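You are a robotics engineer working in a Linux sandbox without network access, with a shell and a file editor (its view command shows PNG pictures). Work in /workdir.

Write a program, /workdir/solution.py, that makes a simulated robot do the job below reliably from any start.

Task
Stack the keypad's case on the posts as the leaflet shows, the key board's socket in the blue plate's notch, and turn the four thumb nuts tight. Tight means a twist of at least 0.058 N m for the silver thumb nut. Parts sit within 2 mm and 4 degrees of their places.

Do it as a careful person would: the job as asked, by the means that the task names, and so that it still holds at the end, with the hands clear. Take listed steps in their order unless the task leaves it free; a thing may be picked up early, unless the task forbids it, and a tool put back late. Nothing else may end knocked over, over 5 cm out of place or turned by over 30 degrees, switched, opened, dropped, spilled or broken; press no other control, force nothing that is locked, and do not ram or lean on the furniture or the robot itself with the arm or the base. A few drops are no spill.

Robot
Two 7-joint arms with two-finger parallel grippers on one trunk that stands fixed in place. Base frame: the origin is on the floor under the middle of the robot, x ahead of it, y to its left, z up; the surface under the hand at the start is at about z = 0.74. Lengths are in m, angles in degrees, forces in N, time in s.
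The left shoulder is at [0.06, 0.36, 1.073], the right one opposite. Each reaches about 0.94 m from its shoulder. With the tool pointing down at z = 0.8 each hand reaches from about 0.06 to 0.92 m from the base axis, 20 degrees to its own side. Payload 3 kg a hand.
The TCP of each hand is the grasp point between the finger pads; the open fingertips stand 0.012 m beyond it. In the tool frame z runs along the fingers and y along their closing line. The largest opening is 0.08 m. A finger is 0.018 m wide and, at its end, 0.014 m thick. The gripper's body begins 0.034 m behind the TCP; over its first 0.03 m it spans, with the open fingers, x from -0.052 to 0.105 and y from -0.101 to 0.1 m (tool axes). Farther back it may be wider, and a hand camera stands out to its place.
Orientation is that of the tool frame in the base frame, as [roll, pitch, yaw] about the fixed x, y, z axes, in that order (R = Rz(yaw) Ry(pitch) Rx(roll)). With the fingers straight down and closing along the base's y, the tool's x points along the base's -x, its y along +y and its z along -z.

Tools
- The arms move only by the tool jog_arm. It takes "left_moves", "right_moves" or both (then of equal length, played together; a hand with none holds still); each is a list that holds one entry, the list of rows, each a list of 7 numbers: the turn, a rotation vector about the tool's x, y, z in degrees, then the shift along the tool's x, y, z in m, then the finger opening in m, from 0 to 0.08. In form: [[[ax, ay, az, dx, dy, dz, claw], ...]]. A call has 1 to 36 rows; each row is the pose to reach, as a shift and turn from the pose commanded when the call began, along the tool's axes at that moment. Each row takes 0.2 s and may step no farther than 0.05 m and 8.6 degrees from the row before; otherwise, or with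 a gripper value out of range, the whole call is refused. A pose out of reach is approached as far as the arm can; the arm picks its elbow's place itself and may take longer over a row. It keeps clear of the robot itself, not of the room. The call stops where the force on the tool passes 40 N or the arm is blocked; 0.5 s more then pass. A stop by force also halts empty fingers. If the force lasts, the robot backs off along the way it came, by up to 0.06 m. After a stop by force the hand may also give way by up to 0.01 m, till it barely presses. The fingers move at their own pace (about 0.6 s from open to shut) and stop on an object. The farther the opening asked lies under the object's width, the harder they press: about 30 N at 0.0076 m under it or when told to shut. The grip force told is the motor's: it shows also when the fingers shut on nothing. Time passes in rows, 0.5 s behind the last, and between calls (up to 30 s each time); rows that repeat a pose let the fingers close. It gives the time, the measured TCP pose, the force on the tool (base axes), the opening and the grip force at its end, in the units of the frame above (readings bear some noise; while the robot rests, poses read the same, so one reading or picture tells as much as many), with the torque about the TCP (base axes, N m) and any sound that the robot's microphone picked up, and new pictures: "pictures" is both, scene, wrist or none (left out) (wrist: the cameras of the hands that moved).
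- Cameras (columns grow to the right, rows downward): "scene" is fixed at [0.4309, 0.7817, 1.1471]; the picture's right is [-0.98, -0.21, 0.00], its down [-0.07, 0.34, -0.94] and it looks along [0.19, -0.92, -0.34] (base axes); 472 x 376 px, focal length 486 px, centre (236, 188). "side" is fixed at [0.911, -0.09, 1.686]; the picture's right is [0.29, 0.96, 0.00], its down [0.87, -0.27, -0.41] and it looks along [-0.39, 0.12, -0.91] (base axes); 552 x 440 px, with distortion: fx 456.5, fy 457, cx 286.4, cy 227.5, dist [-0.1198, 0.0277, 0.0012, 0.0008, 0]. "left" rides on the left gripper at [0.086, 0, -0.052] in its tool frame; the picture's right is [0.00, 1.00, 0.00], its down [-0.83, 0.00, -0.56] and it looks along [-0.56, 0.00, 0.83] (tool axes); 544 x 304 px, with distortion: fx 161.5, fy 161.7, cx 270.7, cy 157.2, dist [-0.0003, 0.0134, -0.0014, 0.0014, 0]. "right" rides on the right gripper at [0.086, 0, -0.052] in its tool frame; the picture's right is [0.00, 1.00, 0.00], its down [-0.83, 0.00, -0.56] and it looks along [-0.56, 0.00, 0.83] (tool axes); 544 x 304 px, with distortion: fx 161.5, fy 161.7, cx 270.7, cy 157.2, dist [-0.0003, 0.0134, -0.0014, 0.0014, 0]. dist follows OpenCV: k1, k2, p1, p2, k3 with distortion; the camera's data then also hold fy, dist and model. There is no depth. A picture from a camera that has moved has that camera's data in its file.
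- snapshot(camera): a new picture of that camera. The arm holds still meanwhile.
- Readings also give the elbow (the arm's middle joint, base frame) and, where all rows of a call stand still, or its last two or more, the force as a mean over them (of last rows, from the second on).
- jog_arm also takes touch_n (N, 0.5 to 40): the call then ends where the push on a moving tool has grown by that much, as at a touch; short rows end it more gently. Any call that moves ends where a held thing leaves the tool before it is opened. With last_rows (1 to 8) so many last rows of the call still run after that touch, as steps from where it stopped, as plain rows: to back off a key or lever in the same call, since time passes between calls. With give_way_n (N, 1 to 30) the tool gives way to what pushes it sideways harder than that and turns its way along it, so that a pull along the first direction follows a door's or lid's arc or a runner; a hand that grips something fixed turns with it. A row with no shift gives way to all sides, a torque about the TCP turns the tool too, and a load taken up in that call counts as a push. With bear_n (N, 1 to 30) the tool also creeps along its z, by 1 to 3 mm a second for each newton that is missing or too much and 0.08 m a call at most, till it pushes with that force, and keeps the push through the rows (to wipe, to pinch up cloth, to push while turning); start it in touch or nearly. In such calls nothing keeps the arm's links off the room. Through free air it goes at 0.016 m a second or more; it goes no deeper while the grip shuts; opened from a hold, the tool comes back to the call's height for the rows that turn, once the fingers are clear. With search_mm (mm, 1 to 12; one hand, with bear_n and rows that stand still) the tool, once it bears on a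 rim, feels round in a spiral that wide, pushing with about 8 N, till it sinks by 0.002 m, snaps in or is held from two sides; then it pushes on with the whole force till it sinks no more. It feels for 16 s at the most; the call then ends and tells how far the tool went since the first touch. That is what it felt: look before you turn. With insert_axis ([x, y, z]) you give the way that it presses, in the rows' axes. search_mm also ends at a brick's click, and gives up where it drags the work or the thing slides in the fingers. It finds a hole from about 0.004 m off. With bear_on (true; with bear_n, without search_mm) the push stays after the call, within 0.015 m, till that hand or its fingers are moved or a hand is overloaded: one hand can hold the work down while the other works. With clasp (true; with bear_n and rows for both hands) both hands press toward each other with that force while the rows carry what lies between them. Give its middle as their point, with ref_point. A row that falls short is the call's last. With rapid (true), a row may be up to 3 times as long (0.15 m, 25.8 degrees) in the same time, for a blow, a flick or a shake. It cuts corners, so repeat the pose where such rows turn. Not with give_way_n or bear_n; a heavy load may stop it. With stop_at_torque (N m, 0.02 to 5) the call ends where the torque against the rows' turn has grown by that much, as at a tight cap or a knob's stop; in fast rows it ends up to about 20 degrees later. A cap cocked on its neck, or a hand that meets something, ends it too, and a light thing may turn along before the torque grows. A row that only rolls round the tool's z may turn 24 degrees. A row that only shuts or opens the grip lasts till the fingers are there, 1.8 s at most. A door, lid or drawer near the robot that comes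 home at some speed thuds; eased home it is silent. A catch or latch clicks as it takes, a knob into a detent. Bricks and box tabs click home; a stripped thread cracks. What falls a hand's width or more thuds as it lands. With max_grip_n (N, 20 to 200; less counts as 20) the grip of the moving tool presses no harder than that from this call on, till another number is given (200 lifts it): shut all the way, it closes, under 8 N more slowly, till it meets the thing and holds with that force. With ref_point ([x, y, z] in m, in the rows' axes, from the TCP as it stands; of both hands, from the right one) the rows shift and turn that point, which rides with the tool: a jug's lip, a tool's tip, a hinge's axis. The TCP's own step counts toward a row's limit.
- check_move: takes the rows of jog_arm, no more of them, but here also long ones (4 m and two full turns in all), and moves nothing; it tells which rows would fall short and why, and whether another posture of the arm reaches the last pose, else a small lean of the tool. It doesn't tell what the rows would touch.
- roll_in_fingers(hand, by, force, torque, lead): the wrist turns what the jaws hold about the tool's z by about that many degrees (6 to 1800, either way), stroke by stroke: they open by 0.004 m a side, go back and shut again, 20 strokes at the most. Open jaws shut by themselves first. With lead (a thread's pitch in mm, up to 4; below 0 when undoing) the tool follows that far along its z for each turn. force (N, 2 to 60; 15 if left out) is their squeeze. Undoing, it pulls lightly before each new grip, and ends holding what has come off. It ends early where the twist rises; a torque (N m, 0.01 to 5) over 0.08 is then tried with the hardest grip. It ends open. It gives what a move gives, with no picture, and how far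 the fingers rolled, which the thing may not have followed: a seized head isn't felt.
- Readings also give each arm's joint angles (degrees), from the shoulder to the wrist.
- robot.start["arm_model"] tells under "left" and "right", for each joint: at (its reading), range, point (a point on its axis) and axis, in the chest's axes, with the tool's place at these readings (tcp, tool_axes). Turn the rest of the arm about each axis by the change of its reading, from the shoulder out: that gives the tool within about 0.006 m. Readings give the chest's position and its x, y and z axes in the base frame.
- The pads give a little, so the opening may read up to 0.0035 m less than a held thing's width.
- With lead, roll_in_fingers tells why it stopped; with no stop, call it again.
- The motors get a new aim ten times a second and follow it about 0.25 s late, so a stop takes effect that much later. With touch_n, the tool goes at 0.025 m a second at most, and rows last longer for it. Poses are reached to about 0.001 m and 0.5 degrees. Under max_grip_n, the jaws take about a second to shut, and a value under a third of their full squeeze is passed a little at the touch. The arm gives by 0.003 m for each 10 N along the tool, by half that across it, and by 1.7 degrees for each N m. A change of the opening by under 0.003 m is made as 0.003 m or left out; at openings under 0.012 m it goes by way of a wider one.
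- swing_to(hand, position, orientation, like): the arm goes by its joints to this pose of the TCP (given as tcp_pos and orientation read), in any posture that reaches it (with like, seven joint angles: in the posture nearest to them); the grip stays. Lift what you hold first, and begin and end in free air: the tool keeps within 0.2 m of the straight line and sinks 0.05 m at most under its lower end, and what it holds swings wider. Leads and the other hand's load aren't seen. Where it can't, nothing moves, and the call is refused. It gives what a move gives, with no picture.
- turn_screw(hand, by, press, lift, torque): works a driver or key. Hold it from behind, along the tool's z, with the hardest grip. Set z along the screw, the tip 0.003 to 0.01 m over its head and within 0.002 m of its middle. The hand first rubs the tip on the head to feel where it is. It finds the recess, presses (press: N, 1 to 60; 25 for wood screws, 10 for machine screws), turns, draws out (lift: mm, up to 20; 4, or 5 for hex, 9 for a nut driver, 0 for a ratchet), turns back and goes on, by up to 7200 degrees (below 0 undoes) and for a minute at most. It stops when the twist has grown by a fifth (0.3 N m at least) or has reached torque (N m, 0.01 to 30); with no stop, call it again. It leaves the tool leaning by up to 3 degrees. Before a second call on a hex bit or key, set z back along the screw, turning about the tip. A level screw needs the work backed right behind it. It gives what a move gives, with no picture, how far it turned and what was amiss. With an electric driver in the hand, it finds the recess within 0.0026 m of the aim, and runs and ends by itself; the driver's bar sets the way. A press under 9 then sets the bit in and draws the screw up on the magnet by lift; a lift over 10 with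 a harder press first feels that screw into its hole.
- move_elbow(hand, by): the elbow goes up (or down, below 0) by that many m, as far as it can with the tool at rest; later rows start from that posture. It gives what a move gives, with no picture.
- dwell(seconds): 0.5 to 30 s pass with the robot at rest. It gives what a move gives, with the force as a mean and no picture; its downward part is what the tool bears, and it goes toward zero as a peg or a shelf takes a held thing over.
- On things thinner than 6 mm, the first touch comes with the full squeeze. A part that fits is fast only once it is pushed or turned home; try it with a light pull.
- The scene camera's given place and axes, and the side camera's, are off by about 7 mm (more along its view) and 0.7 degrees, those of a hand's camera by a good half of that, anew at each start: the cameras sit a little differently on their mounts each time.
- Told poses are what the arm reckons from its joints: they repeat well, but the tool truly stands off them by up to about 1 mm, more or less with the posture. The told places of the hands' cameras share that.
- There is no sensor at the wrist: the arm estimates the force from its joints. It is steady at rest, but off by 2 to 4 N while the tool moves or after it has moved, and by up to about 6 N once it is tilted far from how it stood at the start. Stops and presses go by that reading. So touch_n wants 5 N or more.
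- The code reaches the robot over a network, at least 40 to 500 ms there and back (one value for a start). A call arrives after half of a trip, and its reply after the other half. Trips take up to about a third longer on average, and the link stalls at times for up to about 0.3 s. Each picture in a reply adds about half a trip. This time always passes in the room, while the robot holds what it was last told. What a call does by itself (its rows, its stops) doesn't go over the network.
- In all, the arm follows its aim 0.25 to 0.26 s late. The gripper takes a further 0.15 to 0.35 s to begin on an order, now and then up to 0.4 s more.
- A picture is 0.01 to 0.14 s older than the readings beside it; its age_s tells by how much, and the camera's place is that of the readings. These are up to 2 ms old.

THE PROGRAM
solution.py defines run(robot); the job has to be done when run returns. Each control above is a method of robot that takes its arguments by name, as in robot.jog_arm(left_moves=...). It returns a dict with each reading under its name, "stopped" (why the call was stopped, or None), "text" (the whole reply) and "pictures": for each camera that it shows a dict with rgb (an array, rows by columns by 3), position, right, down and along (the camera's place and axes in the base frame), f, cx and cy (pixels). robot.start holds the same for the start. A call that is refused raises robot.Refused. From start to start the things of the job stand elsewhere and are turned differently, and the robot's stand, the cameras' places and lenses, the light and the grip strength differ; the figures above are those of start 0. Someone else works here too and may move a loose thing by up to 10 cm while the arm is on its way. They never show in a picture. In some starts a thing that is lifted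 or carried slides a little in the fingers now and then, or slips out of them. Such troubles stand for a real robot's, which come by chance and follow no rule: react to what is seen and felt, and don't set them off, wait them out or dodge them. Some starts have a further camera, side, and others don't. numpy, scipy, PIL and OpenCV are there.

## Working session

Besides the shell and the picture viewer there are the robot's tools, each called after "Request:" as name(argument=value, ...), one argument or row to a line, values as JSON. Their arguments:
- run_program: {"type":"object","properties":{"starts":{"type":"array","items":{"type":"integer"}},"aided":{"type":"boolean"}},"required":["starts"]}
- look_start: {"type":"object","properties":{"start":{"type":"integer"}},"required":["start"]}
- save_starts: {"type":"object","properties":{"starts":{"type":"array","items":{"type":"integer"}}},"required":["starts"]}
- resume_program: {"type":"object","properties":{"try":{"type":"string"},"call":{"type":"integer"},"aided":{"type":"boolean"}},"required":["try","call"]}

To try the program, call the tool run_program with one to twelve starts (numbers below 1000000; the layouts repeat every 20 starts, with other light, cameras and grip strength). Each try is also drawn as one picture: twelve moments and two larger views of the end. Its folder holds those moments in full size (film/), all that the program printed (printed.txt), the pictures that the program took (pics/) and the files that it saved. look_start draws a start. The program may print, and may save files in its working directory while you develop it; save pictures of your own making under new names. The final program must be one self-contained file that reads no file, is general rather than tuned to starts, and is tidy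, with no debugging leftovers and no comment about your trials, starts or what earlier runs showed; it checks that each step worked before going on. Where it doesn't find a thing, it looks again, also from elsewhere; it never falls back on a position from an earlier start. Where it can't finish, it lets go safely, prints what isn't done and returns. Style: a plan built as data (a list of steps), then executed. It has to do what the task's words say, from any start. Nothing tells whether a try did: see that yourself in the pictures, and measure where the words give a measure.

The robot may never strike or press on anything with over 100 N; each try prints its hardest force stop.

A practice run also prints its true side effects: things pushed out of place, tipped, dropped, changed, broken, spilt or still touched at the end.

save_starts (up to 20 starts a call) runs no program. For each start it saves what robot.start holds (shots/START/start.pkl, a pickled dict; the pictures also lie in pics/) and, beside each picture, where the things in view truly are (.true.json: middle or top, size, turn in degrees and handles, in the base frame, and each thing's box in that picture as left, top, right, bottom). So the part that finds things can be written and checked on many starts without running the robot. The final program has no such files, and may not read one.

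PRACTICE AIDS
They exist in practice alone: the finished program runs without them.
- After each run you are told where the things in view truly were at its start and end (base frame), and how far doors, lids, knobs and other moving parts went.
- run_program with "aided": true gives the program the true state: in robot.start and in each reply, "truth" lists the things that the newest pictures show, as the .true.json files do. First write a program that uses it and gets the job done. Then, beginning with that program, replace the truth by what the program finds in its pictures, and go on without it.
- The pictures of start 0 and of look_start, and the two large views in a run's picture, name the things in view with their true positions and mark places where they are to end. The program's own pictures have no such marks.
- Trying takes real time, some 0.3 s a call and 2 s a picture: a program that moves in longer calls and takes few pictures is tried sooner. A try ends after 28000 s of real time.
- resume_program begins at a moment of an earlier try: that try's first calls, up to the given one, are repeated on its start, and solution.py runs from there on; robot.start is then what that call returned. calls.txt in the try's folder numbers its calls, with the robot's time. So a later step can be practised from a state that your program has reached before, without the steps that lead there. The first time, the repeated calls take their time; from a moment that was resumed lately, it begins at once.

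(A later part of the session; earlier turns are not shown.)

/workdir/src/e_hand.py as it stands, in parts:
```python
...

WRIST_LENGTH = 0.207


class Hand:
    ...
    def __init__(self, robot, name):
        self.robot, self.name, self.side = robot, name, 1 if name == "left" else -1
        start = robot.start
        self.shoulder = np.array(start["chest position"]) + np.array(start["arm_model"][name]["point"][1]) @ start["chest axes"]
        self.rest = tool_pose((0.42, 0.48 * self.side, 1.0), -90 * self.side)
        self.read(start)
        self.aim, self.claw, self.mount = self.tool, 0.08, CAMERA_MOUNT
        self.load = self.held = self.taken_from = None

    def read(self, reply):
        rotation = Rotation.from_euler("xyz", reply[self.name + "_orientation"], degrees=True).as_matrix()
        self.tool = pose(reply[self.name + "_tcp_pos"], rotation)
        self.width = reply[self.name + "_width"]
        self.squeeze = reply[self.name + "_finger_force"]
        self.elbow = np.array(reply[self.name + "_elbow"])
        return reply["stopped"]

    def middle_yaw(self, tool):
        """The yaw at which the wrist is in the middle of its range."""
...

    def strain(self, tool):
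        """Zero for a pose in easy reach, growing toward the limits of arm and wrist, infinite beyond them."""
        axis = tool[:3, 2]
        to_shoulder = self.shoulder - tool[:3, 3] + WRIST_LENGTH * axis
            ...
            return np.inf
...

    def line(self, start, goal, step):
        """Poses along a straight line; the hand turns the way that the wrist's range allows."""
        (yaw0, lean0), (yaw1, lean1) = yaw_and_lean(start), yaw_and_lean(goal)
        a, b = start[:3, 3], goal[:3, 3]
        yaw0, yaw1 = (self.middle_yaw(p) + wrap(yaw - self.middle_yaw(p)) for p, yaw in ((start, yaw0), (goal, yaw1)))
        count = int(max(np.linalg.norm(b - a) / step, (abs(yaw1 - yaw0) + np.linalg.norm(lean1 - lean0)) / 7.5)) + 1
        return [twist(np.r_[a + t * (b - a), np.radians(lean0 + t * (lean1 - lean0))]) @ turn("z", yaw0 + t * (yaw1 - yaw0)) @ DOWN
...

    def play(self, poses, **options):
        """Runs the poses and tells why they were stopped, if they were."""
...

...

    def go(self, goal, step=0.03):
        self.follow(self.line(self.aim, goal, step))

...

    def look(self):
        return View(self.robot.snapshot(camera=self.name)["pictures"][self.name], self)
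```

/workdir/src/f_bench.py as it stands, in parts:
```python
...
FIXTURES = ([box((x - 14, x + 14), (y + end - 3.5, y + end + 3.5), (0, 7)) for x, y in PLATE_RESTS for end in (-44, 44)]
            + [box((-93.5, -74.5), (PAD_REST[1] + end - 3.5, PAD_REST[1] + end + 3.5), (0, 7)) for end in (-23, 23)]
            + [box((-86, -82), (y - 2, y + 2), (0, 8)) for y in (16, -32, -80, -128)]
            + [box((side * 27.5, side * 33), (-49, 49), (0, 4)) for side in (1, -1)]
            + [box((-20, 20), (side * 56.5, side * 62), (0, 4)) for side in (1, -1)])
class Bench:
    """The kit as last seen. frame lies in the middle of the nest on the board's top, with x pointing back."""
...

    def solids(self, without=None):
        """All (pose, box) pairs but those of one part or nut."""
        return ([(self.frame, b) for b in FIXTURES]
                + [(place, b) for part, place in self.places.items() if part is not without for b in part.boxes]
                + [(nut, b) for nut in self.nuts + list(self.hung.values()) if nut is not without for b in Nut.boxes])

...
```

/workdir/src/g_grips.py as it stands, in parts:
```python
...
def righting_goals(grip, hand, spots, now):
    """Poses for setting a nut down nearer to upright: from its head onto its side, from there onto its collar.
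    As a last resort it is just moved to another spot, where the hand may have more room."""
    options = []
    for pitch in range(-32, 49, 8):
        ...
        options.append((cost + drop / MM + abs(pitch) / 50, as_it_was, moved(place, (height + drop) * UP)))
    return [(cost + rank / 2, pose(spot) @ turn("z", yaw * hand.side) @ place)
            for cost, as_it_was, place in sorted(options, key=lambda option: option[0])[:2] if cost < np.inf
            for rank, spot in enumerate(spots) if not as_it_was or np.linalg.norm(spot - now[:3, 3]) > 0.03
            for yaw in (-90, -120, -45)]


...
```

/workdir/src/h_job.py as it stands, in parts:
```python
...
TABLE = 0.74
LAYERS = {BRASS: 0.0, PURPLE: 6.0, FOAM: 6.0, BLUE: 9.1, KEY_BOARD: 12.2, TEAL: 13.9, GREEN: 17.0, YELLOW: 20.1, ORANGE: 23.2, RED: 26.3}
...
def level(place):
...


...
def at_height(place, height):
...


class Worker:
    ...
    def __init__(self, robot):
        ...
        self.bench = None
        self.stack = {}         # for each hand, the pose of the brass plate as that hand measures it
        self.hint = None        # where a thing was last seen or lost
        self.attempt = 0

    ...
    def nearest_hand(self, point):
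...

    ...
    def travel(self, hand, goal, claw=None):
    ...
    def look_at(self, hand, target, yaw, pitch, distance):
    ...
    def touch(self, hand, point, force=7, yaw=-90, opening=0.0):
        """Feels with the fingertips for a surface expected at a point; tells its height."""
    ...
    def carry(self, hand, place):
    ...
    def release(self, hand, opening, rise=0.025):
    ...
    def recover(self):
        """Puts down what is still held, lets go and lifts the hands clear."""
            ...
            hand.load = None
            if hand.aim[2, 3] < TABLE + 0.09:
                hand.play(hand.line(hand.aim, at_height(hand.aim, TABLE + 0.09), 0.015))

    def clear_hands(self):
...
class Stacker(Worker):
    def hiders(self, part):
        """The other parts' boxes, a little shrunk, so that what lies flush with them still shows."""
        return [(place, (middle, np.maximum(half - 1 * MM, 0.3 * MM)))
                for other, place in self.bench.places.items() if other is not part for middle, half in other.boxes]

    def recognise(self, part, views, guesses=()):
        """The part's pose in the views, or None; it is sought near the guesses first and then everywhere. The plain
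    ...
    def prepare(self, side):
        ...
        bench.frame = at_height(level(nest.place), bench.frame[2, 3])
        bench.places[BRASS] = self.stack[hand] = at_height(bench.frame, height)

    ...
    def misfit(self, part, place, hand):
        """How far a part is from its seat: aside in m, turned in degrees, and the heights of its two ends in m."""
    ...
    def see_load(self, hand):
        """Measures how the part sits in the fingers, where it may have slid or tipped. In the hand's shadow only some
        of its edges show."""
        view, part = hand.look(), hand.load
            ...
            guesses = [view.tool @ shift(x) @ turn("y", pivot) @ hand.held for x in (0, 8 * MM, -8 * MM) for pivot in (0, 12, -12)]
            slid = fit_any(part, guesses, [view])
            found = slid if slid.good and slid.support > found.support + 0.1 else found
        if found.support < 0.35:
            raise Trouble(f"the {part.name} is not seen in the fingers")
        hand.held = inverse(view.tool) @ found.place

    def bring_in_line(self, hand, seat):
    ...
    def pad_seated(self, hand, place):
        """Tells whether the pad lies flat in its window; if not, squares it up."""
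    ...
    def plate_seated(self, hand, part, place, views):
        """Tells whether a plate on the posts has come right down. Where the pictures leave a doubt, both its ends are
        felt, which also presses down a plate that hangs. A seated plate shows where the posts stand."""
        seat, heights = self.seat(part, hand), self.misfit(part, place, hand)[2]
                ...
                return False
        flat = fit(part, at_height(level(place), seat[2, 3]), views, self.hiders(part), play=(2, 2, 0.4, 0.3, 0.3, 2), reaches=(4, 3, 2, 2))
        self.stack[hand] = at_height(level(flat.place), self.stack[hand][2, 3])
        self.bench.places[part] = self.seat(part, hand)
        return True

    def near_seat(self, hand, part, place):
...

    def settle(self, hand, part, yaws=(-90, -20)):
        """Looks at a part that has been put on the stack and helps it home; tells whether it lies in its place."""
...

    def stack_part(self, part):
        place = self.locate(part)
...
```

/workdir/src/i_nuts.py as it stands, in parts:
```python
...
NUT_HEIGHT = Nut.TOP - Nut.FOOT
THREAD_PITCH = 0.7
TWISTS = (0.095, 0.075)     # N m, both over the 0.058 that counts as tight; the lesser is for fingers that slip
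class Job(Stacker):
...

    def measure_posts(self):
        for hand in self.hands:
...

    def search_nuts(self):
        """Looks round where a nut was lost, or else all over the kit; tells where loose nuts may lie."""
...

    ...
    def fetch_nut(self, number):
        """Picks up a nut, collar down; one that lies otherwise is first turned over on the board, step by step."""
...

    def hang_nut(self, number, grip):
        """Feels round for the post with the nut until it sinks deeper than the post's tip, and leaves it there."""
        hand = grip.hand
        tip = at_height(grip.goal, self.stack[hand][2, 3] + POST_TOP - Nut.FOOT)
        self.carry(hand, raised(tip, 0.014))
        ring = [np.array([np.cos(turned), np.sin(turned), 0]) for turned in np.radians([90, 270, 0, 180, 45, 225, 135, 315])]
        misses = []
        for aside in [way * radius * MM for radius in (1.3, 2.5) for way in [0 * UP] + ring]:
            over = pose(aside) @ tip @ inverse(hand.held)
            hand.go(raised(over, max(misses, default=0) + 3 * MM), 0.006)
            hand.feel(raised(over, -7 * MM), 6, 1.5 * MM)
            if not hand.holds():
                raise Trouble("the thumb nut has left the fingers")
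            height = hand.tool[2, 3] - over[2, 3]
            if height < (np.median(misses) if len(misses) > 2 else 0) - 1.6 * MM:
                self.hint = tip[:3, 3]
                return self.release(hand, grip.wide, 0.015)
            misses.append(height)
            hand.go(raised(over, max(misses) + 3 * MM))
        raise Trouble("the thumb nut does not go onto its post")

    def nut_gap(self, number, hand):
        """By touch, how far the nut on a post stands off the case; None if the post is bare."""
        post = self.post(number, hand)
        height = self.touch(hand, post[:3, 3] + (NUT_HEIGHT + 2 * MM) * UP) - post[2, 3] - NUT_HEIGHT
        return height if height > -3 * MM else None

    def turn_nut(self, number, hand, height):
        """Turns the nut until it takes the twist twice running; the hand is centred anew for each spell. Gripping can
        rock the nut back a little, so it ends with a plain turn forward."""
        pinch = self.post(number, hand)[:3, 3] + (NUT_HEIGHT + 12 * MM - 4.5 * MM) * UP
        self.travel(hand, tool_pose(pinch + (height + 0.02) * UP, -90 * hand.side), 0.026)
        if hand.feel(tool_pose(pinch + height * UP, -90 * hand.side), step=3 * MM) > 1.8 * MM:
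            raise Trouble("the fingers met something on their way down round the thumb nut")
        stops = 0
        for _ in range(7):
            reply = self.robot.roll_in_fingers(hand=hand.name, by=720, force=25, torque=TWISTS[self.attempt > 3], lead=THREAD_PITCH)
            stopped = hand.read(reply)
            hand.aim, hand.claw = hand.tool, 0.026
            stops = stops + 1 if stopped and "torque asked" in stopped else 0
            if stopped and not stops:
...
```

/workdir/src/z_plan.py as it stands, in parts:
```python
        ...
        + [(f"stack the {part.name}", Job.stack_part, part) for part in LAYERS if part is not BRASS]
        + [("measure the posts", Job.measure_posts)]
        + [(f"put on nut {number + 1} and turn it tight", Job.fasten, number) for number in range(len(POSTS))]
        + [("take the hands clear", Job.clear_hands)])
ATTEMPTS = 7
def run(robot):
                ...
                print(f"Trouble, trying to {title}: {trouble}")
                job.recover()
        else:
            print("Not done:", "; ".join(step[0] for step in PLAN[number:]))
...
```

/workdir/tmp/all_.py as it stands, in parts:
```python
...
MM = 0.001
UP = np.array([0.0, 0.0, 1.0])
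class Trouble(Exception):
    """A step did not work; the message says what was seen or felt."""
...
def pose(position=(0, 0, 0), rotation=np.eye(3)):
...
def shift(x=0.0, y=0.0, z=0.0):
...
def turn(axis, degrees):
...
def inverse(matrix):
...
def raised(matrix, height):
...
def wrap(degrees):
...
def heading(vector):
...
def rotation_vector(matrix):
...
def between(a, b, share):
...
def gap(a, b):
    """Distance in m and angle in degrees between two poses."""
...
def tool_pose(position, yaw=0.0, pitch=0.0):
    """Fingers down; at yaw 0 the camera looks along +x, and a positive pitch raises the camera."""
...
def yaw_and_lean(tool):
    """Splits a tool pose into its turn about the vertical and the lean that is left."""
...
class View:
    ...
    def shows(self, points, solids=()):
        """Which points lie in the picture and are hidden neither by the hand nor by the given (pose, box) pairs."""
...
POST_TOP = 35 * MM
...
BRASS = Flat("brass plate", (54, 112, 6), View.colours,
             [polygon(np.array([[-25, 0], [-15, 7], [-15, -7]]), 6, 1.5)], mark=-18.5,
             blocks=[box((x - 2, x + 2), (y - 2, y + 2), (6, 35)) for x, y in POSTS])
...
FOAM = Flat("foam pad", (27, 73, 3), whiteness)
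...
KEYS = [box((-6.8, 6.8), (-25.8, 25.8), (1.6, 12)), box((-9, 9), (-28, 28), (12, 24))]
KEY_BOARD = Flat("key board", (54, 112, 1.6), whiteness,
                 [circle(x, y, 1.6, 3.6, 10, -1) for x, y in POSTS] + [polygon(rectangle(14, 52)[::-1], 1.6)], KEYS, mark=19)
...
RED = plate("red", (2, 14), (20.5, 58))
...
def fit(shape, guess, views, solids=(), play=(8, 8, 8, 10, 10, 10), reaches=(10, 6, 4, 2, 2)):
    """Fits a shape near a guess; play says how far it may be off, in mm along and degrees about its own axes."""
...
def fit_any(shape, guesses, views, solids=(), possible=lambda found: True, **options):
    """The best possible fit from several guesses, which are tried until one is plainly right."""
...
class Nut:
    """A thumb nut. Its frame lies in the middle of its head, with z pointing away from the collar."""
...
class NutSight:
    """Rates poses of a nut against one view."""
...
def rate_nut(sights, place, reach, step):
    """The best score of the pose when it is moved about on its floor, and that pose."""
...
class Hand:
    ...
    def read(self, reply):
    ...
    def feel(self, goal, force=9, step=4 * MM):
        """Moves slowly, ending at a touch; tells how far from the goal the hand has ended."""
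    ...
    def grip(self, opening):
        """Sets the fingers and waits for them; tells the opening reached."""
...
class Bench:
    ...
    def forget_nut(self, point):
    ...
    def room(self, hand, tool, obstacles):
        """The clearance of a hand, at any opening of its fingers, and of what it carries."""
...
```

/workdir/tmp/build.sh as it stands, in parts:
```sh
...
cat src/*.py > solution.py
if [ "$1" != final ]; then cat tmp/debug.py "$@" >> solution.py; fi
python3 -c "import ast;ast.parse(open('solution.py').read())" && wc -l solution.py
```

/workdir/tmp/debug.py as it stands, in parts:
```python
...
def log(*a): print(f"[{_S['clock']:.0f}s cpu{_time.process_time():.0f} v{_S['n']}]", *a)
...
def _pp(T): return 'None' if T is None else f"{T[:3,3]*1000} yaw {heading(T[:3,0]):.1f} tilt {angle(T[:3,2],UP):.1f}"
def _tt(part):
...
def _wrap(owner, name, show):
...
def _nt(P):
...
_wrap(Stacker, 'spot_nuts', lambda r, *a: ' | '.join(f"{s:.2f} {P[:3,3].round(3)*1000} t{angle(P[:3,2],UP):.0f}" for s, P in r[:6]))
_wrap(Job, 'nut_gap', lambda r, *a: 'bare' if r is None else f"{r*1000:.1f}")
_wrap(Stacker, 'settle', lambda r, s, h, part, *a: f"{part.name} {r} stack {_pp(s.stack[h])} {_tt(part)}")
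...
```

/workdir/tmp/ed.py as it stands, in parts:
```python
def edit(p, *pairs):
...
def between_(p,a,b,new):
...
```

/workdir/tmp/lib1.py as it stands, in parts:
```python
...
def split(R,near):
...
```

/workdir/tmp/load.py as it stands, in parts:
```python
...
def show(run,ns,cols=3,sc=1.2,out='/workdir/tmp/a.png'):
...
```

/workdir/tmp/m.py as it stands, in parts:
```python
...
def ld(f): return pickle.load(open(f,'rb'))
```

```bash
cd /workdir && sed -n 74,120p src/d_nuts.py; sed -n 62,190p src/c_parts.py; grep -n "def shows" -A14 src/b_vision.py
```

```text
def rate_nut(sights, place, reach, step):
    """The best score of the pose when it is moved about on its floor, and that pose."""
    steps = np.arange(-reach, reach + step / 2, step)
    offsets = np.array([(x, y, 0) for x in steps for y in steps])
    scores = [score for sight in sights if (score := sight.rate(place, offsets)) is not None]
    score = sum(scores, np.zeros(len(offsets))) / (len(scores) + 0.7)
    return score.max(), pose(offsets[score.argmax()]) @ place


def nut_near(sights, spot, reach=9 * MM):
    """The likeliest resting pose of a nut near a spot on its floor, with its score."""
    sights = [sight for sight in sights if sight.view.shows(spot[None] + 8 * MM * UP, sight.solids)[0]]
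    if not sights:
        return 0.0, pose(spot)
    rated = [(*rate_nut(sights, pose(spot) @ Nut.resting(tilt, azimuth), reach, 1 * MM), tilt, azimuth)
             for tilt in Nut.TILTS for azimuth in (range(0, 360, 20) if tilt % 180 else [0])]
    refined = []
    for _, place, tilt, azimuth in sorted(rated, key=lambda entry: -entry[0])[:3]:
        for turned, lifted in product((0, -5, 5, -10, 10) if tilt % 180 else [0], (0, -0.7 * MM, 0.7 * MM)):
            start = pose([*place[:2, 3], spot[2] + lifted]) @ Nut.resting(tilt, azimuth + turned)
            refined.append(rate_nut(sights, start, 1.5 * MM, 0.25 * MM))
    return max(refined, key=lambda entry: entry[0])


def round_spots(views, grid, allowed, solids, count):
    """The grid's points round which the views have most edges in a ring of a nut's size, best first."""
    radius = int(11 * MM / grid.step)
    rows, columns = np.mgrid[-radius:radius + 1, -radius:radius + 1] * grid.step
    squared = rows ** 2 + columns ** 2 + 1e-12
    ring = np.exp(-0.5 * ((np.sqrt(squared) - Nut.RADIUS) / (1.8 * MM)) ** 2)
    kernels = [(k * ring / squared / ring.sum()).astype(np.float32) for k in (columns ** 2 - rows ** 2, 2 * rows * columns)]
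    total, weight = 0.0, 0.7
    for view in views:
        image, shown = grid.lay(view, view.colours(), solids)
        near = np.clip((0.2 / np.linalg.norm(grid.points - view.camera[:3, 3], axis=-1)) ** 3, 0, 1) * shown
        field = grain(image) * cv2.erode(shown.astype(np.float32), np.ones((3, 3)))[..., None]
        total = total + near * sum(cv2.filter2D(np.ascontiguousarray(field[..., i]), -1, kernels[i]) for i in (0, 1))
        weight = weight + near
    score = (total / weight * allowed(grid.points)).astype(np.float32)
    return [(score[cell], grid.points[cell]) for cell in grid.peaks(score, 11 * MM, count)]
    """A fitted pose. support is the share of the shown outline on which the pictures have an edge, shown the number of
    points on it, and whole the share of the outline that the best view shows."""

    def __init__(self, place, support, shown, whole):
        self.place, self.support, self.shown, self.whole = place, support, shown, whole
        self.good = shown >= 30 and support >= 0.6
        self.merit = support * shown / (shown + 30)


def fit(shape, guess, views, solids=(), play=(8, 8, 8, 10, 10, 10), reaches=(10, 6, 4, 2, 2)):
    """Fits a shape near a guess; play says how far it may be off, in mm along and degrees about its own axes."""
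    sightings = [Sighting(shape, view, solids) for view in views]
    guesses = [inverse(view.camera) @ guess for view in views]
    spread = np.r_[np.array(play[:3]) * MM, np.radians(play[3:])]
    numbers, support, shown = align(sightings, lambda six: [local @ twist(six) for local in guesses], spread, reaches)
    return Found(guess @ twist(numbers), support, shown, max(len(sighting.points) for sighting in sightings) / len(shape.edges))


class Overhead:
    """A level grid of points round a middle, onto which pictures are laid."""

    def __init__(self, middle, reach, step):
        self.step = step
        xs, ys = (middle[i] + np.arange(-reach[i], reach[i], step) for i in (0, 1))
        self.points = np.stack(np.meshgrid(xs, ys, middle[2:3], indexing="ij"), -1)[:, :, 0]

    def lay(self, view, image, solids=()):
        """The image on the grid, and where the view shows the grid clear of the hand and the solids."""
        pixels = view.project(self.points)
        return sample(image, pixels), sample(view.uncovered(solids), pixels) > 0.99

    def peaks(self, score, apart, count):
        tops = np.argwhere((score == cv2.dilate(score, np.ones((int(2 * apart / self.step) | 1,) * 2))) & (score > 0))
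        return sorted(map(tuple, tops), key=lambda cell: -score[cell])[:count]


def likely_places(shape, view, grid, allowed, count=2):
    """Level poses, best first, at which the view has edges along all four sides of the shape."""
    image, shown = grid.lay(view, shape.paint(view))
    shown = cv2.erode(shown.astype(np.float32), np.ones((5, 5)))
    slopes = np.array(np.gradient(cv2.GaussianBlur(image, (0, 0), 1))) * shown
    radius = int(np.linalg.norm(shape.size[:2]) / 2 / grid.step) + 2
    yaws, scores = np.arange(-90, 90, 7.5), []
    for yaw in yaws:
        corners = rectangle(*shape.size[:2]) @ turn("z", yaw)[:2, :2].T / grid.step + radius
        score = 1.0
        for a, b in zip(corners, np.roll(corners, -1, axis=0)):
            fall = np.maximum(np.tensordot(unit(b - a)[::-1] * [-1, 1], slopes, 1), 0).astype(np.float32)
            side = cv2.line(np.zeros((2 * radius + 1,) * 2, np.float32), *(np.round(p[::-1]).astype(int) for p in (a, b)), 1)
            score = score * (cv2.filter2D(fall / (fall + 12), -1, side / side.sum()) + 0.08)
        scores.append(score)
    best = np.max(scores, axis=0) * allowed(grid.points)
    return [(best[cell], pose(grid.points[cell] - shape.thickness * UP) @ turn("z", yaws[np.argmax([s[cell] for s in scores])]))
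            for cell in grid.peaks(best.astype(np.float32), 25 * MM, count)]


def mark_evidence(shape, place, views, solids=()):
    """Above zero where the part's mark is seen as the pose has it, below zero where the part is turned half round."""
    evidence = 0.0
    solids = list(solids) + [(place, block) for block in shape.blocks]
    for view in views:
        image = shape.paint(view)
        image = image if image.ndim == 2 else image.max(axis=2)
        for side in (1, -1):
            spots = [[(side * shape.mark + dx, y + dy, shape.thickness / MM) for dx in (-1, 0, 1) for dy in (-1, 0, 1)]
                     for y in (0, -14, 14)]
            points = apply(place, np.array(spots) * MM)
            shown = view.shows(points.reshape(-1, 3), solids).reshape(3, -1).all(axis=1)
            if shown[0] and shown[1:].any():
                levels = sample(image, view.project(points)).mean(axis=1)
                evidence += side * np.clip((0.78 - levels[0] / (levels[1:][shown[1:]].mean() + 1)) / 0.2, -1, 1)
    return evidence


def blotchiness(place, views, solids):
    """How far the face of a pad in this pose is from being grey and even, in the worst of the views."""
    points = apply(place, np.array(list(product(np.linspace(-10, 10, 5), np.linspace(-32, 32, 13), [3]))) * MM)
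    worst = 0.0
    for view in views:
        colours = sample(view.colours(), view.project(points)[None])[0][view.shows(points, solids)] + 8
        if len(colours) > 20:
            steps = abs(np.diff(np.log(colours.mean(axis=1))))
            worst = max(worst, np.percentile(steps, 80), np.percentile(1 - colours.min(axis=1) / colours.max(axis=1), 80) / 2)
    return worst


def fit_any(shape, guesses, views, solids=(), possible=lambda found: True, **options):
    """The best possible fit from several guesses, which are tried until one is plainly right."""
    best = Found(None, 0.0, 0, 0.0)
    for guess in guesses:
        found = fit(shape, guess, views, solids, **options)
        if 0.35 < found.support < 0.8:
            found = fit(shape, found.place, views, solids, reaches=(6, 4, 2, 2), **options)
        if found.merit > best.merit and possible(found):
            best = found
        if best.good and best.support > 0.8:
            break
    return best


def search_views(shape, views, grid, allowed, solids, possible):
    """Looks for a part anywhere in the views, lying level, raised or leaning."""
    likely = [(score, place, view) for view in views for score, place in likely_places(shape, view, grid, allowed)]
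    likely = [entry for entry in sorted(likely, key=lambda entry: -entry[0])[:4] if entry[0] > 0.2 ** 4]
    guesses = [place for _, place, _ in likely]
    for _, place, view in likely[:3]:
        sight = view.camera[:3, 3] - place[:3, 3]
        for height, lean in ((0, 12), (12, 0), (12, 25), (26, 0)):
            middle = moved(place, place[:3, 3] + sight / sight[2] * height * MM)
            guesses += [middle @ turn(axis, side * lean) for axis in "yx" for side in (1, -1)] if lean else [middle]
    return fit_any(shape, guesses, views, solids, possible)


def calibrate(hand, views, places):
    """Finds the camera's true place on the hand from views all round plates that lie level at a known height."""
    pairs = [(Sighting(part, view), index) for index, part in enumerate(places) for view in views]

    def arrange(numbers):
        from_tool = inverse(CAMERA_MOUNT @ twist(numbers[:6]))
        lying = [place @ twist([x, y, 0, 0, 0, yaw]) for place, (x, y, yaw) in zip(places.values(), numbers[6:].reshape(-1, 3))]
        return [from_tool @ inverse(sighting.view.tool) @ lying[index] for sighting, index in pairs]

    spread = [4 * MM] * 3 + [0.01] * 3 + [6 * MM, 6 * MM, 0.05] * len(places)
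    numbers, support, shown = align([sighting for sighting, _ in pairs], arrange, spread, (14, 10, 6, 4, 3, 2, 2))
    if support < 0.72 or shown < 500:
        raise Trouble(f"the {hand.name} camera's pictures of the plates do not agree")
    hand.mount = CAMERA_MOUNT @ twist(numbers[:6])
82:    def shows(self, points, solids=()):
83-        """Which points lie in the picture and are hidden neither by the hand nor by the given (pose, box) pairs."""
84-        pixels = self.project(points)
85-        shown = np.all((pixels > 4) & (pixels < self.size - 5), axis=1)
86-        eye = self.camera[:3, 3]
87-        for frame, solid in self.own_solids + list(solids):
88-            back = inverse(frame)
89-            shown &= ~box_hides(apply(back, eye), apply(back, points), *solid)
90-        return shown
91-
92-    def uncovered(self, solids):
93-        """An image that is 1 where neither the hand nor any of the (pose, box) pairs is seen, and 0 elsewhere."""
94-        image = np.ones(self.rgb.shape[:2], np.float32)
95-        image[[0, -1]] = image[:, [0, -1]] = 0
96-        for frame, (middle, half) in self.own_solids + list(solids):
```

```bash
cd /workdir && python3 - <<'E'
import glob,re,numpy as np
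out=[]
for f in sorted(glob.glob('runs/0*/log.txt')):
    L=[l for l in open(f).read().splitlines() if '] fit' not in l and 'elbow' not in l]
    pv=None
    for i,l in enumerate(L):
        m=re.match(r'\[.* v(\d+)\] recognise red plate \[(.*?)\] yaw \S+ tilt (\S+)',l)
        if m:
            v=int(m.group(1))
            s=[x for x in L[i+1:i+5] if 'settle red' in x]
            if pv and v-pv==4 and s:
                z=float(m.group(2).split()[2]); z0=float(re.search(r'stack \[(.*?)\]',s[0]).group(1).split()[2])+26.3
                out.append((round(z-z0,1),float(m.group(3))))
            pv=v
print(out)
E
```

```text
[(-0.0, 0.4), (-0.1, 0.1), (0.1, 0.4), (-0.5, 0.1), (-0.4, 0.1), (-0.4, 0.1), (-0.1, 0.1), (0.3, 0.2), (-0.7, 0.2), (-0.2, 0.4), (-0.5, 0.3), (-0.6, 0.1), (-0.1, 0.3), (-0.3, 0.1), (-0.3, 0.1), (-0.3, 0.2), (-0.3, 0.1), (-0.3, 0.2), (-0.0, 0.1), (-0.5, 0.0), (-0.2, 0.2), (0.1, 0.4), (-0.2, 0.3), (-0.1, 0.3), (0.2, 0.1), (-0.3, 0.1), (-0.3, 0.3), (-0.2, 0.2), (-0.1, 0.1), (-0.4, 0.2), (0.1, 0.3), (-0.4, 0.2), (-0.1, 0.2), (0.2, 0.1), (-0.2, 0.2), (-0.2, 0.2), (-0.3, 0.4), (-0.3, 0.1), (-0.2, 0.2)]
```

```bash
cd /workdir/tmp && cat ed.py && python3 - <<'E'
from ed import *
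edit('src/e_hand.py',
('WRIST_LENGTH = 0.207\n', 'WRIST_LENGTH = 0.207\nWRIST_MIDDLE = -45\n'),
('''        self.load = self.held = self.taken_from = None
''','''        self.load = self.held = self.taken_from = None
        self.cornered = False
'''),
('''        return reply["stopped"]
''','''        self.wound = self.side if reply[self.name + "_joint angles"][6] > WRIST_MIDDLE else -self.side
        return reply["stopped"]
'''),
('''    def strain(self, tool):''','''    def wrist_yaw(self, tool):
        """The tool's yaw as the wrist gets there; one near the ends of its range, by the end to which it is wound now."""
        middle = self.middle_yaw(tool)
        winding = wrap(yaw_and_lean(tool)[0] - middle)
        return middle + (winding if abs(winding) < 140 else winding % (360 * self.wound))

    def strain(self, tool):'''),
('''        (yaw0, lean0), (yaw1, lean1) = yaw_and_lean(start), yaw_and_lean(goal)
        a, b = start[:3, 3], goal[:3, 3]
        yaw0, yaw1 = (self.middle_yaw(p) + wrap(yaw - self.middle_yaw(p)) for p, yaw in ((start, yaw0), (goal, yaw1)))
''','''        (a, yaw0, lean0), (b, yaw1, lean1) = ((p[:3, 3], self.wrist_yaw(p), yaw_and_lean(p)[1]) for p in (start, goal))
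'''))
between_('src/e_hand.py','    def play(self','    def go(self','''    def jog(self, poses, **options):
        """One call's worth of poses; tells why they were stopped, if they were."""
        steps = [inverse(self.aim) @ p for p in poses]
        rows = [[*map(float, rotation_vector(s)), *map(float, s[:3, 3]), float(self.claw)] for s in steps]
        stopped = self.read(self.robot.jog_arm(**{self.name + "_moves": [rows]}, **options))
        off, askew = gap(poses[-1], self.tool)
        self.aim = between(poses[-1], self.tool, 1 if stopped or off > 3 * MM or askew > 3 else 0.7 if off > 1.2 * MM else 0.25)
        return stopped

    def play(self, poses, **options):
        """Runs the poses, making up for a small lag; tells why they were not reached, if they were not."""
        for first in range(0, len(poses), 22):
            chunk = poses[first:first + 22]
            stopped = self.jog(chunk, **options)
            if not stopped and 5 * MM < gap(chunk[-1], self.tool)[0] < 12 * MM:
                stopped = self.jog(self.line(self.aim, chunk[-1], 4 * MM)[:22] + chunk[-1:], **options)
            off, askew = gap(chunk[-1], self.tool)
            if not stopped and (off > 5 * MM or askew > 3):
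                self.cornered, stopped = True, f"it is {off / MM:.0f} mm and {askew:.0f} degrees off"
            if stopped:
                return stopped
        return None

    def follow(self, poses):
        """A move through free air, which has to arrive."""
        stopped = self.play(poses + poses[-1:])
        if stopped:
            raise Trouble(f"the {self.name} hand did not arrive: {stopped}")

''')
edit('src/e_hand.py',
('''    def look(self):''','''    def swing_to_rest(self):
        """Frees an arm that has run into its limits, by going back to a posture like its first."""
        orientation = Rotation.from_matrix(self.rest[:3, :3]).as_euler("xyz", degrees=True)
        self.read(self.robot.swing_to(hand=self.name, position=self.rest[:3, 3].tolist(), orientation=orientation.tolist(),
                                      like=self.robot.start[self.name + "_joint angles"]))
        self.aim, self.cornered = self.tool, False

    def look(self):'''))
E
sed -n 1,200p ../src/e_hand.py | sed -n 50,85p
```

```text
def edit(p, *pairs):
    p='/workdir/'+p
    s=open(p).read()
    for a,b in pairs:
        assert s.count(a)==1, (p,a,s.count(a))
        s=s.replace(a,b)
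    open(p,'w').write(s)
def between_(p,a,b,new):
    p='/workdir/'+p
    s=open(p).read(); i=s.index(a); j=s.index(b,i) if b else len(s)
    open(p,'w').write(s[:i]+new+s[j:])

    def line(self, start, goal, step):
        """Poses along a straight line; the hand turns the way that the wrist's range allows."""
        (a, yaw0, lean0), (b, yaw1, lean1) = ((p[:3, 3], self.wrist_yaw(p), yaw_and_lean(p)[1]) for p in (start, goal))
        count = int(max(np.linalg.norm(b - a) / step, (abs(yaw1 - yaw0) + np.linalg.norm(lean1 - lean0)) / 7.5)) + 1
        return [twist(np.r_[a + t * (b - a), np.radians(lean0 + t * (lean1 - lean0))]) @ turn("z", yaw0 + t * (yaw1 - yaw0)) @ DOWN
                for t in np.arange(1, count + 1) / count]

    def jog(self, poses, **options):
        """One call's worth of poses; tells why they were stopped, if they were."""
        steps = [inverse(self.aim) @ p for p in poses]
        rows = [[*map(float, rotation_vector(s)), *map(float, s[:3, 3]), float(self.claw)] for s in steps]
        stopped = self.read(self.robot.jog_arm(**{self.name + "_moves": [rows]}, **options))
        off, askew = gap(poses[-1], self.tool)
        self.aim = between(poses[-1], self.tool, 1 if stopped or off > 3 * MM or askew > 3 else 0.7 if off > 1.2 * MM else 0.25)
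        return stopped

    def play(self, poses, **options):
        """Runs the poses, making up for a small lag; tells why they were not reached, if they were not."""
        for first in range(0, len(poses), 22):
            chunk = poses[first:first + 22]
            stopped = self.jog(chunk, **options)
            if not stopped and 5 * MM < gap(chunk[-1], self.tool)[0] < 12 * MM:
                stopped = self.jog(self.line(self.aim, chunk[-1], 4 * MM)[:22] + chunk[-1:], **options)
            off, askew = gap(chunk[-1], self.tool)
            if not stopped and (off > 5 * MM or askew > 3):
                self.cornered, stopped = True, f"it is {off / MM:.0f} mm and {askew:.0f} degrees off"
            if stopped:
                return stopped
        return None

    def follow(self, poses):
        """A move through free air, which has to arrive."""
        stopped = self.play(poses + poses[-1:])
        if stopped:
            raise Trouble(f"the {self.name} hand did not arrive: {stopped}")
```

```bash
cd /workdir/tmp && python3 - <<'E'
from ed import *
edit('src/h_job.py',
('''        self.stack = {}         # for each hand, the pose of the brass plate as that hand measures it
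''','''        self.nest = {}          # for each hand, the pose of the nest as that hand measures it,
        self.stack = {}         # and that of the brass plate with its posts
'''),
('''            if hand.aim[2, 3] < TABLE + 0.09:
                hand.play(hand.line(hand.aim, at_height(hand.aim, TABLE + 0.09), 0.015))
''','''            height = TABLE + (0.2 if hand.cornered else 0.09)
            if hand.aim[2, 3] < height:
                hand.play(hand.line(hand.aim, at_height(hand.aim, height), 0.015))
            if hand.cornered and hand.tool[2, 3] > TABLE + 0.15:
                hand.swing_to_rest()
'''),
('''        bench.places[BRASS] = self.stack[hand] = at_height(bench.frame, height)''',
 '''        bench.places[BRASS] = self.nest[hand] = self.stack[hand] = at_height(bench.frame, height)'''),
('''        of its edges show."""''','''        of its edges show, and so few of the key board's that only a plain change counts."""'''),
('''        hand.held = inverse(view.tool) @ found.place
''','''        slid, turned = gap(found.place, view.tool @ hand.held)
        if part is not KEY_BOARD or slid > 2.5 * MM or turned > 2.5:
            hand.held = inverse(view.tool) @ found.place
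'''),
('''            slid = fit_any(part, guesses, [view])
            found = slid if slid.good and slid.support > found.support + 0.1 else found
''','''            other = fit_any(part, guesses, [view])
            found = other if other.good and other.support > found.support + 0.1 else found
'''),
('''        felt, which also presses down a plate that hangs. A seated plate shows where the posts stand."""''',
 '''        felt, which also presses down a plate that hangs."""'''),
('''        flat = fit(part, at_height(level(place), seat[2, 3]), views, self.hiders(part), play=(2, 2, 0.4, 0.3, 0.3, 2), reaches=(4, 3, 2, 2))
        self.stack[hand] = at_height(level(flat.place), self.stack[hand][2, 3])
        self.bench.places[part] = self.seat(part, hand)
        return True
''','''        self.follow_posts(hand, part, place, views)
        return True

    def follow_posts(self, hand, part, place, views):
        """A seated plate shows where the posts stand."""
        guess = at_height(level(place), self.seat(part, hand)[2, 3])
        flat = fit(part, guess, views, self.hiders(part), play=(2, 2, 0.4, 0.3, 0.3, 2), reaches=(4, 3, 2, 2))
        self.stack[hand] = at_height(level(flat.place), self.stack[hand][2, 3])
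        self.bench.places[part] = self.seat(part, hand)
'''))
between_('src/h_job.py','    def settle(self','    def stack_part(self','''    def view_layer(self, hand, part, yaws):
        """The pose of the top part of the stack, and the views that show it."""
        seat = self.seat(part, hand)
        views = [self.look_at(hand, seat[:3, 3], yaw * hand.side, 0, 0.06) for yaw in yaws]
        place = self.recognise(part, views, [raised(seat, height * MM) for height in (0, 9, 18, 27)])
        return place, views

    def settle(self, hand, part):
        """Looks at a part that has been put on the stack and helps it home; tells whether it lies in its place."""
        for _ in range(3):
            place, views = self.view_layer(hand, part, (-90, -20))
            if place is None:
                self.bench.places.pop(part, None)
                raise Trouble(f"the {part.name} is not seen on the posts")
            self.bench.places[part] = place
            if not self.near_seat(hand, part, place):
                return False
            if self.pad_seated(hand, place) if part is FOAM else self.plate_seated(hand, part, place, views):
                self.hint = None
                return True
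        return False

    def seat_case(self, hand):
        """Measures where the stacked case stands. One that rides on the rim of its nest is first worked back in."""
        for _ in range(4):
            place, views = self.view_layer(hand, RED, np.array([50, -20, -90, -160]) - 10 * (self.attempt % 3))
            if place is None:
                raise Trouble("the top of the case is not to be seen")
            if max(self.misfit(RED, place, hand)[2].values()) < 1.8 * MM:
                return self.follow_posts(hand, RED, place, views)
            self.bench.places[RED] = place
            pinch = min((tool_pose((0, 0, 7 * MM), yaw) for yaw in (90, -90)), key=lambda pinch: hand.strain(place @ pinch))
            tool = level(place) @ pinch
            self.travel(hand, raised(tool, 0.035), 0.07)
            hand.go(raised(tool, 12 * MM))
            if hand.feel(tool, step=3 * MM) < 2 * MM:
                hand.grip(RED.size[0] - 8 * MM)
                hand.feel(at_height(self.nest[hand] @ pinch, tool[2, 3]), 15, 1 * MM)
                hand.jog([hand.aim] * 4, bear_n=10, search_mm=3)
            self.release(hand, 0.07)
        raise Trouble("the case does not sit in its nest")

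''')
between_('src/i_nuts.py','    def measure_posts(self','    def search_nuts(self','''    def measure_case(self):
        for hand in sorted(self.hands, key=lambda hand: np.linalg.norm(hand.shoulder - self.bench.frame[:3, 3])):
            self.seat_case(hand)

''')
between_('src/i_nuts.py','    def hang_nut(self',None,'''    def hang_nut(self, number, grip):
        """Lets the nut slip onto the post from just above its tip, so that it can centre itself without jolting the case."""
        hand = grip.hand
        tip = at_height(grip.goal, self.stack[hand][2, 3] + POST_TOP - Nut.FOOT)
        self.carry(hand, raised(tip, 0.014))
        for height in (5 * MM, 2 * MM):
            hand.go(raised(tip, height) @ inverse(hand.held), 2 * MM)
        self.hint = tip[:3, 3]
        self.release(hand, grip.wide, 0.015)

    def sees_nut(self, number, hand):
        """Looks whether a nut stands upright on a post, and keeps a note of it."""
        bench, post = self.bench, self.post(number, hand)
        bench.hung.pop(number, None)
        solids = [(bench.places[KEY_BOARD], b) for b in KEYS] + [(nut, b) for nut in bench.hung.values() for b in Nut.boxes]
        sights = [NutSight(self.look_at(hand, post[:3, 3] + NUT_HEIGHT * UP, yaw * hand.side, 0, 0.05), solids) for yaw in (-20, -110)]
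        score, place = max((rate_nut(sights, post @ shift(z=height * MM - Nut.FOOT), 4 * MM, 0.5 * MM) for height in (0, 2, 4, 6)),
                           key=lambda entry: entry[0])
        if score > 0.3:
            bench.forget_nut(post[:3, 3])
            bench.hung[number], self.hint = place, None
        return number in bench.hung

    def nut_gap(self, number, hand):
        """By touch, how far the nut on a post stands off the case."""
        post = self.post(number, hand)
        height = self.touch(hand, post[:3, 3] + (NUT_HEIGHT + 2 * MM) * UP) - post[2, 3] - NUT_HEIGHT
        if not -3.5 * MM < height < 4.5 * MM:
            raise Trouble("the thumb nut is not felt where it belongs")
        return height

    def turn_nut(self, number, hand, height):
        """Turns the nut until it takes the twist twice running; the hand is centred anew for each spell. Gripping can
        rock the nut back a little, so it ends with a plain turn forward."""
        pinch = tool_pose(self.post(number, hand)[:3, 3] + (NUT_HEIGHT + 12 * MM - 4.5 * MM) * UP, -90 * hand.side)
        self.travel(hand, raised(pinch, height + 0.02), 0.026)
        if hand.feel(raised(pinch, height), step=3 * MM) > 1.8 * MM:
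            raise Trouble("the fingers met something on their way down round the thumb nut")
        stops = 0
        for _ in range(7):
            reply = self.robot.roll_in_fingers(hand=hand.name, by=720, force=25, torque=TWISTS[self.attempt > 3], lead=THREAD_PITCH)
            stopped = hand.read(reply)
            hand.aim, hand.claw = hand.tool, 0.026
            stops = stops + 1 if stopped and "torque asked" in stopped else 0
            if stopped and not stops:
                break
            height = max(0.0, height - reply["fingers rolled"] / 360 * THREAD_PITCH * MM)
            hand.go(tool_pose(raised(pinch, height)[:3, 3], yaw_and_lean(hand.tool)[0]))
            if stops == 2:
                hand.go(raised(pinch, height))
                hand.grip(2 * Nut.RADIUS - 8 * MM)
                hand.jog([hand.aim @ turn("z", degrees) for degrees in range(2, 26, 2)], stop_at_torque=0.25)
                return self.release(hand, 0.026, 0.015)
        raise Trouble(f"the thumb nut does not come tight: {stopped or 'it turns on and on'}")

    def fasten(self, number):
        """Puts a nut on a post unless one is there, turns it tight and feels that it has come down on the case."""
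        hand = self.nearest_hand(self.post(number, self.hands[0])[:3, 3])
        if self.attempt:
            self.measure_case()
        if not (self.attempt and self.sees_nut(number, hand)):
            self.hang_nut(number, self.fetch_nut(number))
            if not self.sees_nut(number, hand):
                raise Trouble("the thumb nut has not stayed on its post")
        self.turn_nut(number, hand, self.nut_gap(number, hand))
        if self.nut_gap(number, hand) > 0.5 * MM:
            raise Trouble("the thumb nut has not come down on the case")
''')
edit('src/z_plan.py',
('("measure the posts", Job.measure_posts)','("measure where the case stands", Job.measure_case)'),
('''        + [("take the hands clear", Job.clear_hands)])''','''        + [("check that the case sits in its nest", Job.measure_case),
           ("take the hands clear", Job.clear_hands)])'''),
('''                job.recover()
''','''                job.recover()
'''))
edit('src/g_grips.py',
('''    As a last resort it is just moved to another spot, where the hand may have more room."""
''','''    As a last resort it is just moved to another spot. On its side it points toward the robot, where the hand has room."""
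    def yaws(place):
        if abs(place[2, 2]) > 0.9:
            return np.array([-90, -120, -45]) * hand.side
        return np.array([-150, 180, -120]) * hand.side - heading(place[:3, 2])

'''),
('''    return [(cost + rank / 2, pose(spot) @ turn("z", yaw * hand.side) @ place)''','''    return [(cost + rank / 2 + order / 4, pose(spot) @ turn("z", yaw) @ place)'''),
('''            for yaw in (-90, -120, -45)]''','''            for order, yaw in enumerate(yaws(place))]'''))
edit('tmp/debug.py',
('''_wrap(Job, 'nut_gap', lambda r, *a: 'bare' if r is None else f"{r*1000:.1f}")''','''_wrap(Job, 'nut_gap', lambda r, *a: f"{r*1000:.1f}")
_wrap(Job, 'sees_nut', lambda r, *a: str(r))
_wrap(globals(), 'rate_nut', lambda r, *a: f"{r[0]:.2f} {r[1][:3,3]*1000} {_nt(r[1])}" if _sys._getframe(3).f_code.co_name == 'sees_nut' else '')
_wrap(Stacker, 'seat_case', lambda r, s, h: f"{h.name} stack {_pp(s.stack[h])} nest {_pp(s.nest[h])} {_tt(BRASS)}")
_wrap(Hand, 'swing_to_rest', lambda r, s: f"{s.name} {s.q}")'''))
E
grep -n "def recover" -A22 ../src/h_job.py
```

```text
131:    def recover(self):
132-        """Puts down what is still held, lets go and lifts the hands clear."""
133-        for hand in self.hands:
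134-            if hand.load:
135-                hand.grip(hand.claw)
136-                if hand.holds():
137-                    self.put_back(hand)
138-                self.hint = (hand.tool @ hand.held)[:3, 3]
139-            if hand.load or hand.holds():
140-                hand.grip(hand.width + 7 * MM)
141-            hand.load = None
142-            height = TABLE + (0.2 if hand.cornered else 0.09)
143-            if hand.aim[2, 3] < height:
144-                hand.play(hand.line(hand.aim, at_height(hand.aim, height), 0.015))
145-            if hand.cornered and hand.tool[2, 3] > TABLE + 0.15:
146-                hand.swing_to_rest()
147-
148-    def clear_hands(self):
149-        for hand in self.hands:
150-            self.park(hand)
151-
152-
153-# ---------------------------------------------------------------- getting ready, and stacking the case
```

```bash
cd /workdir/tmp && python3 - <<'E'
from ed import *
edit('src/e_hand.py',
('''        self.read(self.robot.swing_to(hand=self.name, position=self.rest[:3, 3].tolist(), orientation=orientation.tolist(),
                                      like=self.robot.start[self.name + "_joint angles"]))
''','''        try:
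            self.read(self.robot.swing_to(hand=self.name, position=self.rest[:3, 3].tolist(), orientation=orientation.tolist(),
                                          like=self.robot.start[self.name + "_joint angles"]))
        except self.robot.Refused as refusal:
            print(f"The {self.name} arm cannot swing to rest: {refusal}")
'''))
edit('src/h_job.py',
('''        """The other parts' boxes, a little shrunk, so that what lies flush with them still shows."""
        return [(place, (middle, np.maximum(half - 1 * MM, 0.3 * MM)))
                for other, place in self.bench.places.items() if other is not part for middle, half in other.boxes]
''','''        """The nuts on the posts and the other parts, a little shrunk, so that what lies flush with them still shows."""
        return self.bench.hung_solids() + [(place, (middle, np.maximum(half - 1 * MM, 0.3 * MM)))
                                           for other, place in self.bench.places.items() if other is not part for middle, half in other.boxes]
'''))
edit('src/f_bench.py',
('''    def solids(self, without=None):
        """All (pose, box) pairs but those of one part or nut."""
        return ([(self.frame, b) for b in FIXTURES]
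''','''    def hung_solids(self):
        return [(nut, b) for nut in self.hung.values() for b in Nut.boxes]

    def solids(self, without=None):
        """All (pose, box) pairs but those of one part or loose nut."""
        return ([(self.frame, b) for b in FIXTURES] + self.hung_solids()
'''),
('''for nut in self.nuts + list(self.hung.values()) if nut''','''for nut in self.nuts if nut'''))
between_('src/i_nuts.py','    def sees_nut(self','    def nut_gap(self','''    def sees_nut(self, number, hand):
        """Looks whether a nut stands upright on a post, and keeps a note of it."""
        bench, post = self.bench, self.post(number, hand)
        places = [post @ shift(z=height * MM - Nut.FOOT) for height in (4, 2, 0)]
        bench.hung[number] = places[0]
        views = [self.look_at(hand, post[:3, 3] + NUT_HEIGHT * UP, yaw * hand.side, 0, 0.05) for yaw in (-20, -110)]
        del bench.hung[number]
        sights = [NutSight(view, [(bench.places[KEY_BOARD], b) for b in KEYS] + bench.hung_solids()) for view in views]
        if max(rate_nut(sights, place, 4 * MM, 0.5 * MM)[0] for place in places) > 0.3:
            bench.forget_nut(post[:3, 3])
            bench.hung[number], self.hint = places[0], None
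        return number in bench.hung

''')
E
cat > mkres.py <<'E'
# usage: mkres.py run  n_left n_right  -> tmp/res_state.py
from load import *
import sys,re
run=f'/workdir/runs/{sys.argv[1]}'
ms={}
for f in sorted(glob.glob(run+'/v*.pkl')) if 0 else [f'{run}/v{int(n):03d}.pkl' for n in sys.argv[2:4]]:
    d=ld(f); ms[d['hand']]=d['mount'].tolist()
S=ld('/workdir/shots/11/start.pkl')
open('res_state.py','w').write(f"MOUNTS={ms}\nARM={S['arm_model']}\nQ0={ {h+'_joint angles':S[h+'_joint angles'] for h in ('left','right')} }\n")
E
python3 mkres.py 025_start91 103 99 && cat > t_res.py <<'E'

def resumed(robot, nest, stack):
    class R:
        start = {**robot.start, 'arm_model': ARM}
        def __getattr__(s, n): return getattr(robot, n)
    J = Job(R()); R.start.update(Q0)
    J.bench = Bench(pose(nest))
    for h in J.hands:
        h.mount = np.array(MOUNTS[h.name]); J.nest[h] = J.bench.frame; J.stack[h] = pose(stack)
    for P in LAYERS: J.bench.places[P] = J.seat(P, J.hands[0])
    return J
def _run(robot):
    J = resumed(robot, (0.7175, 0.0503, 0.7504), (0.7175, 0.051, 0.7505))
    L = J.hands[0]; L.claw = 0.027
    for n in (0, 1, 2): J.bench.hung[n] = J.post(n, L) @ shift(z=4 * MM - Nut.FOOT)
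    J.bench.nuts = [pose((0.611, 0.096, 0.759))]
    L.go(raised(L.aim, 0.02))
    for n in range(4): J.sees_nut(n, L)
    J.measure_case()
    for n in range(4): J.sees_nut(n, J.hands[n % 2])
    L.cornered = True
    J.recover()
E
cd .. && tmp/build.sh tmp/res_state.py tmp/t_res.py
```

```text
1753 solution.py
```

Request:
resume_program(
  try="025_start91",
  call=481,
  aided=true,
)

```text
start 91: the program ran to its end; ended at 1618 s after 111 calls; force stops 0; side effects: none; picture: runs/033_start91/film.png
truly, at the start (base frame, m): purple case plate middle [0.718, 0.281, 0.758], turned -90.0 degrees; blue case plate middle [0.802, -0.181, 0.758], turned -90.0 degrees; white key board middle [0.802, 0.139, 0.768], turned -90.0 degrees; teal case plate middle [0.634, -0.181, 0.758], turned -90.0 degrees; green case plate middle [0.802, 0.281, 0.758], turned -90.0 degrees; yellow case plate middle [0.802, -0.039, 0.758], turned -90.0 degrees; orange case plate middle [0.634, 0.281, 0.758], turned -90.0 degrees; red case plate middle [0.718, -0.181, 0.758], turned -90.0 degrees; grey foam pad middle [0.634, 0.154, 0.758], turned -90.0 degrees; silver thumb nut middle [0.675, 0.137, 0.756], turned -47.0 degrees; silver thumb nut middle [0.634, 0.022, 0.756], turned -90.0 degrees; silver thumb nut middle [0.611, 0.096, 0.756], turned -179.0 degrees; silver thumb nut middle [0.664, -0.07, 0.756], turned 24.0 degrees; brass bottom plate middle [0.718, 0.05, 0.767], turned -90.0 degrees; black kit board middle [0.718, 0.05, 0.749], turned -90.0 degrees
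truly, at the end (base frame, m): purple case plate middle [0.718, 0.05, 0.758], turned -89.0 degrees; blue case plate middle [0.718, 0.05, 0.761], turned -89.0 degrees; white key board middle [0.718, 0.05, 0.772], turned -89.0 degrees; teal case plate middle [0.718, 0.05, 0.765], turned -89.0 degrees; green case plate middle [0.718, 0.051, 0.768], turned -89.0 degrees; yellow case plate middle [0.718, 0.05, 0.771], turned -89.0 degrees; orange case plate middle [0.718, 0.051, 0.774], turned -89.0 degrees; red case plate middle [0.718, 0.051, 0.777], turned -89.0 degrees; silver thumb nut middle [0.737, 0.1, 0.785], turned -105.0 degrees; silver thumb nut middle [0.697, 0.099, 0.789], turned -29.0 degrees; silver thumb nut middle [0.611, 0.096, 0.756], turned -179.0 degrees; silver thumb nut middle [0.739, 0.002, 0.785], turned -127.0 degrees; brass bottom plate middle [0.718, 0.051, 0.767], turned -89.0 degrees; black kit board middle [0.718, 0.05, 0.749], turned -90.0 degrees; leaflet middle [0.96, 0.156, 0.873], turned -90.0 degrees; green cable middle [0.588, 0.685, 0.743]
```

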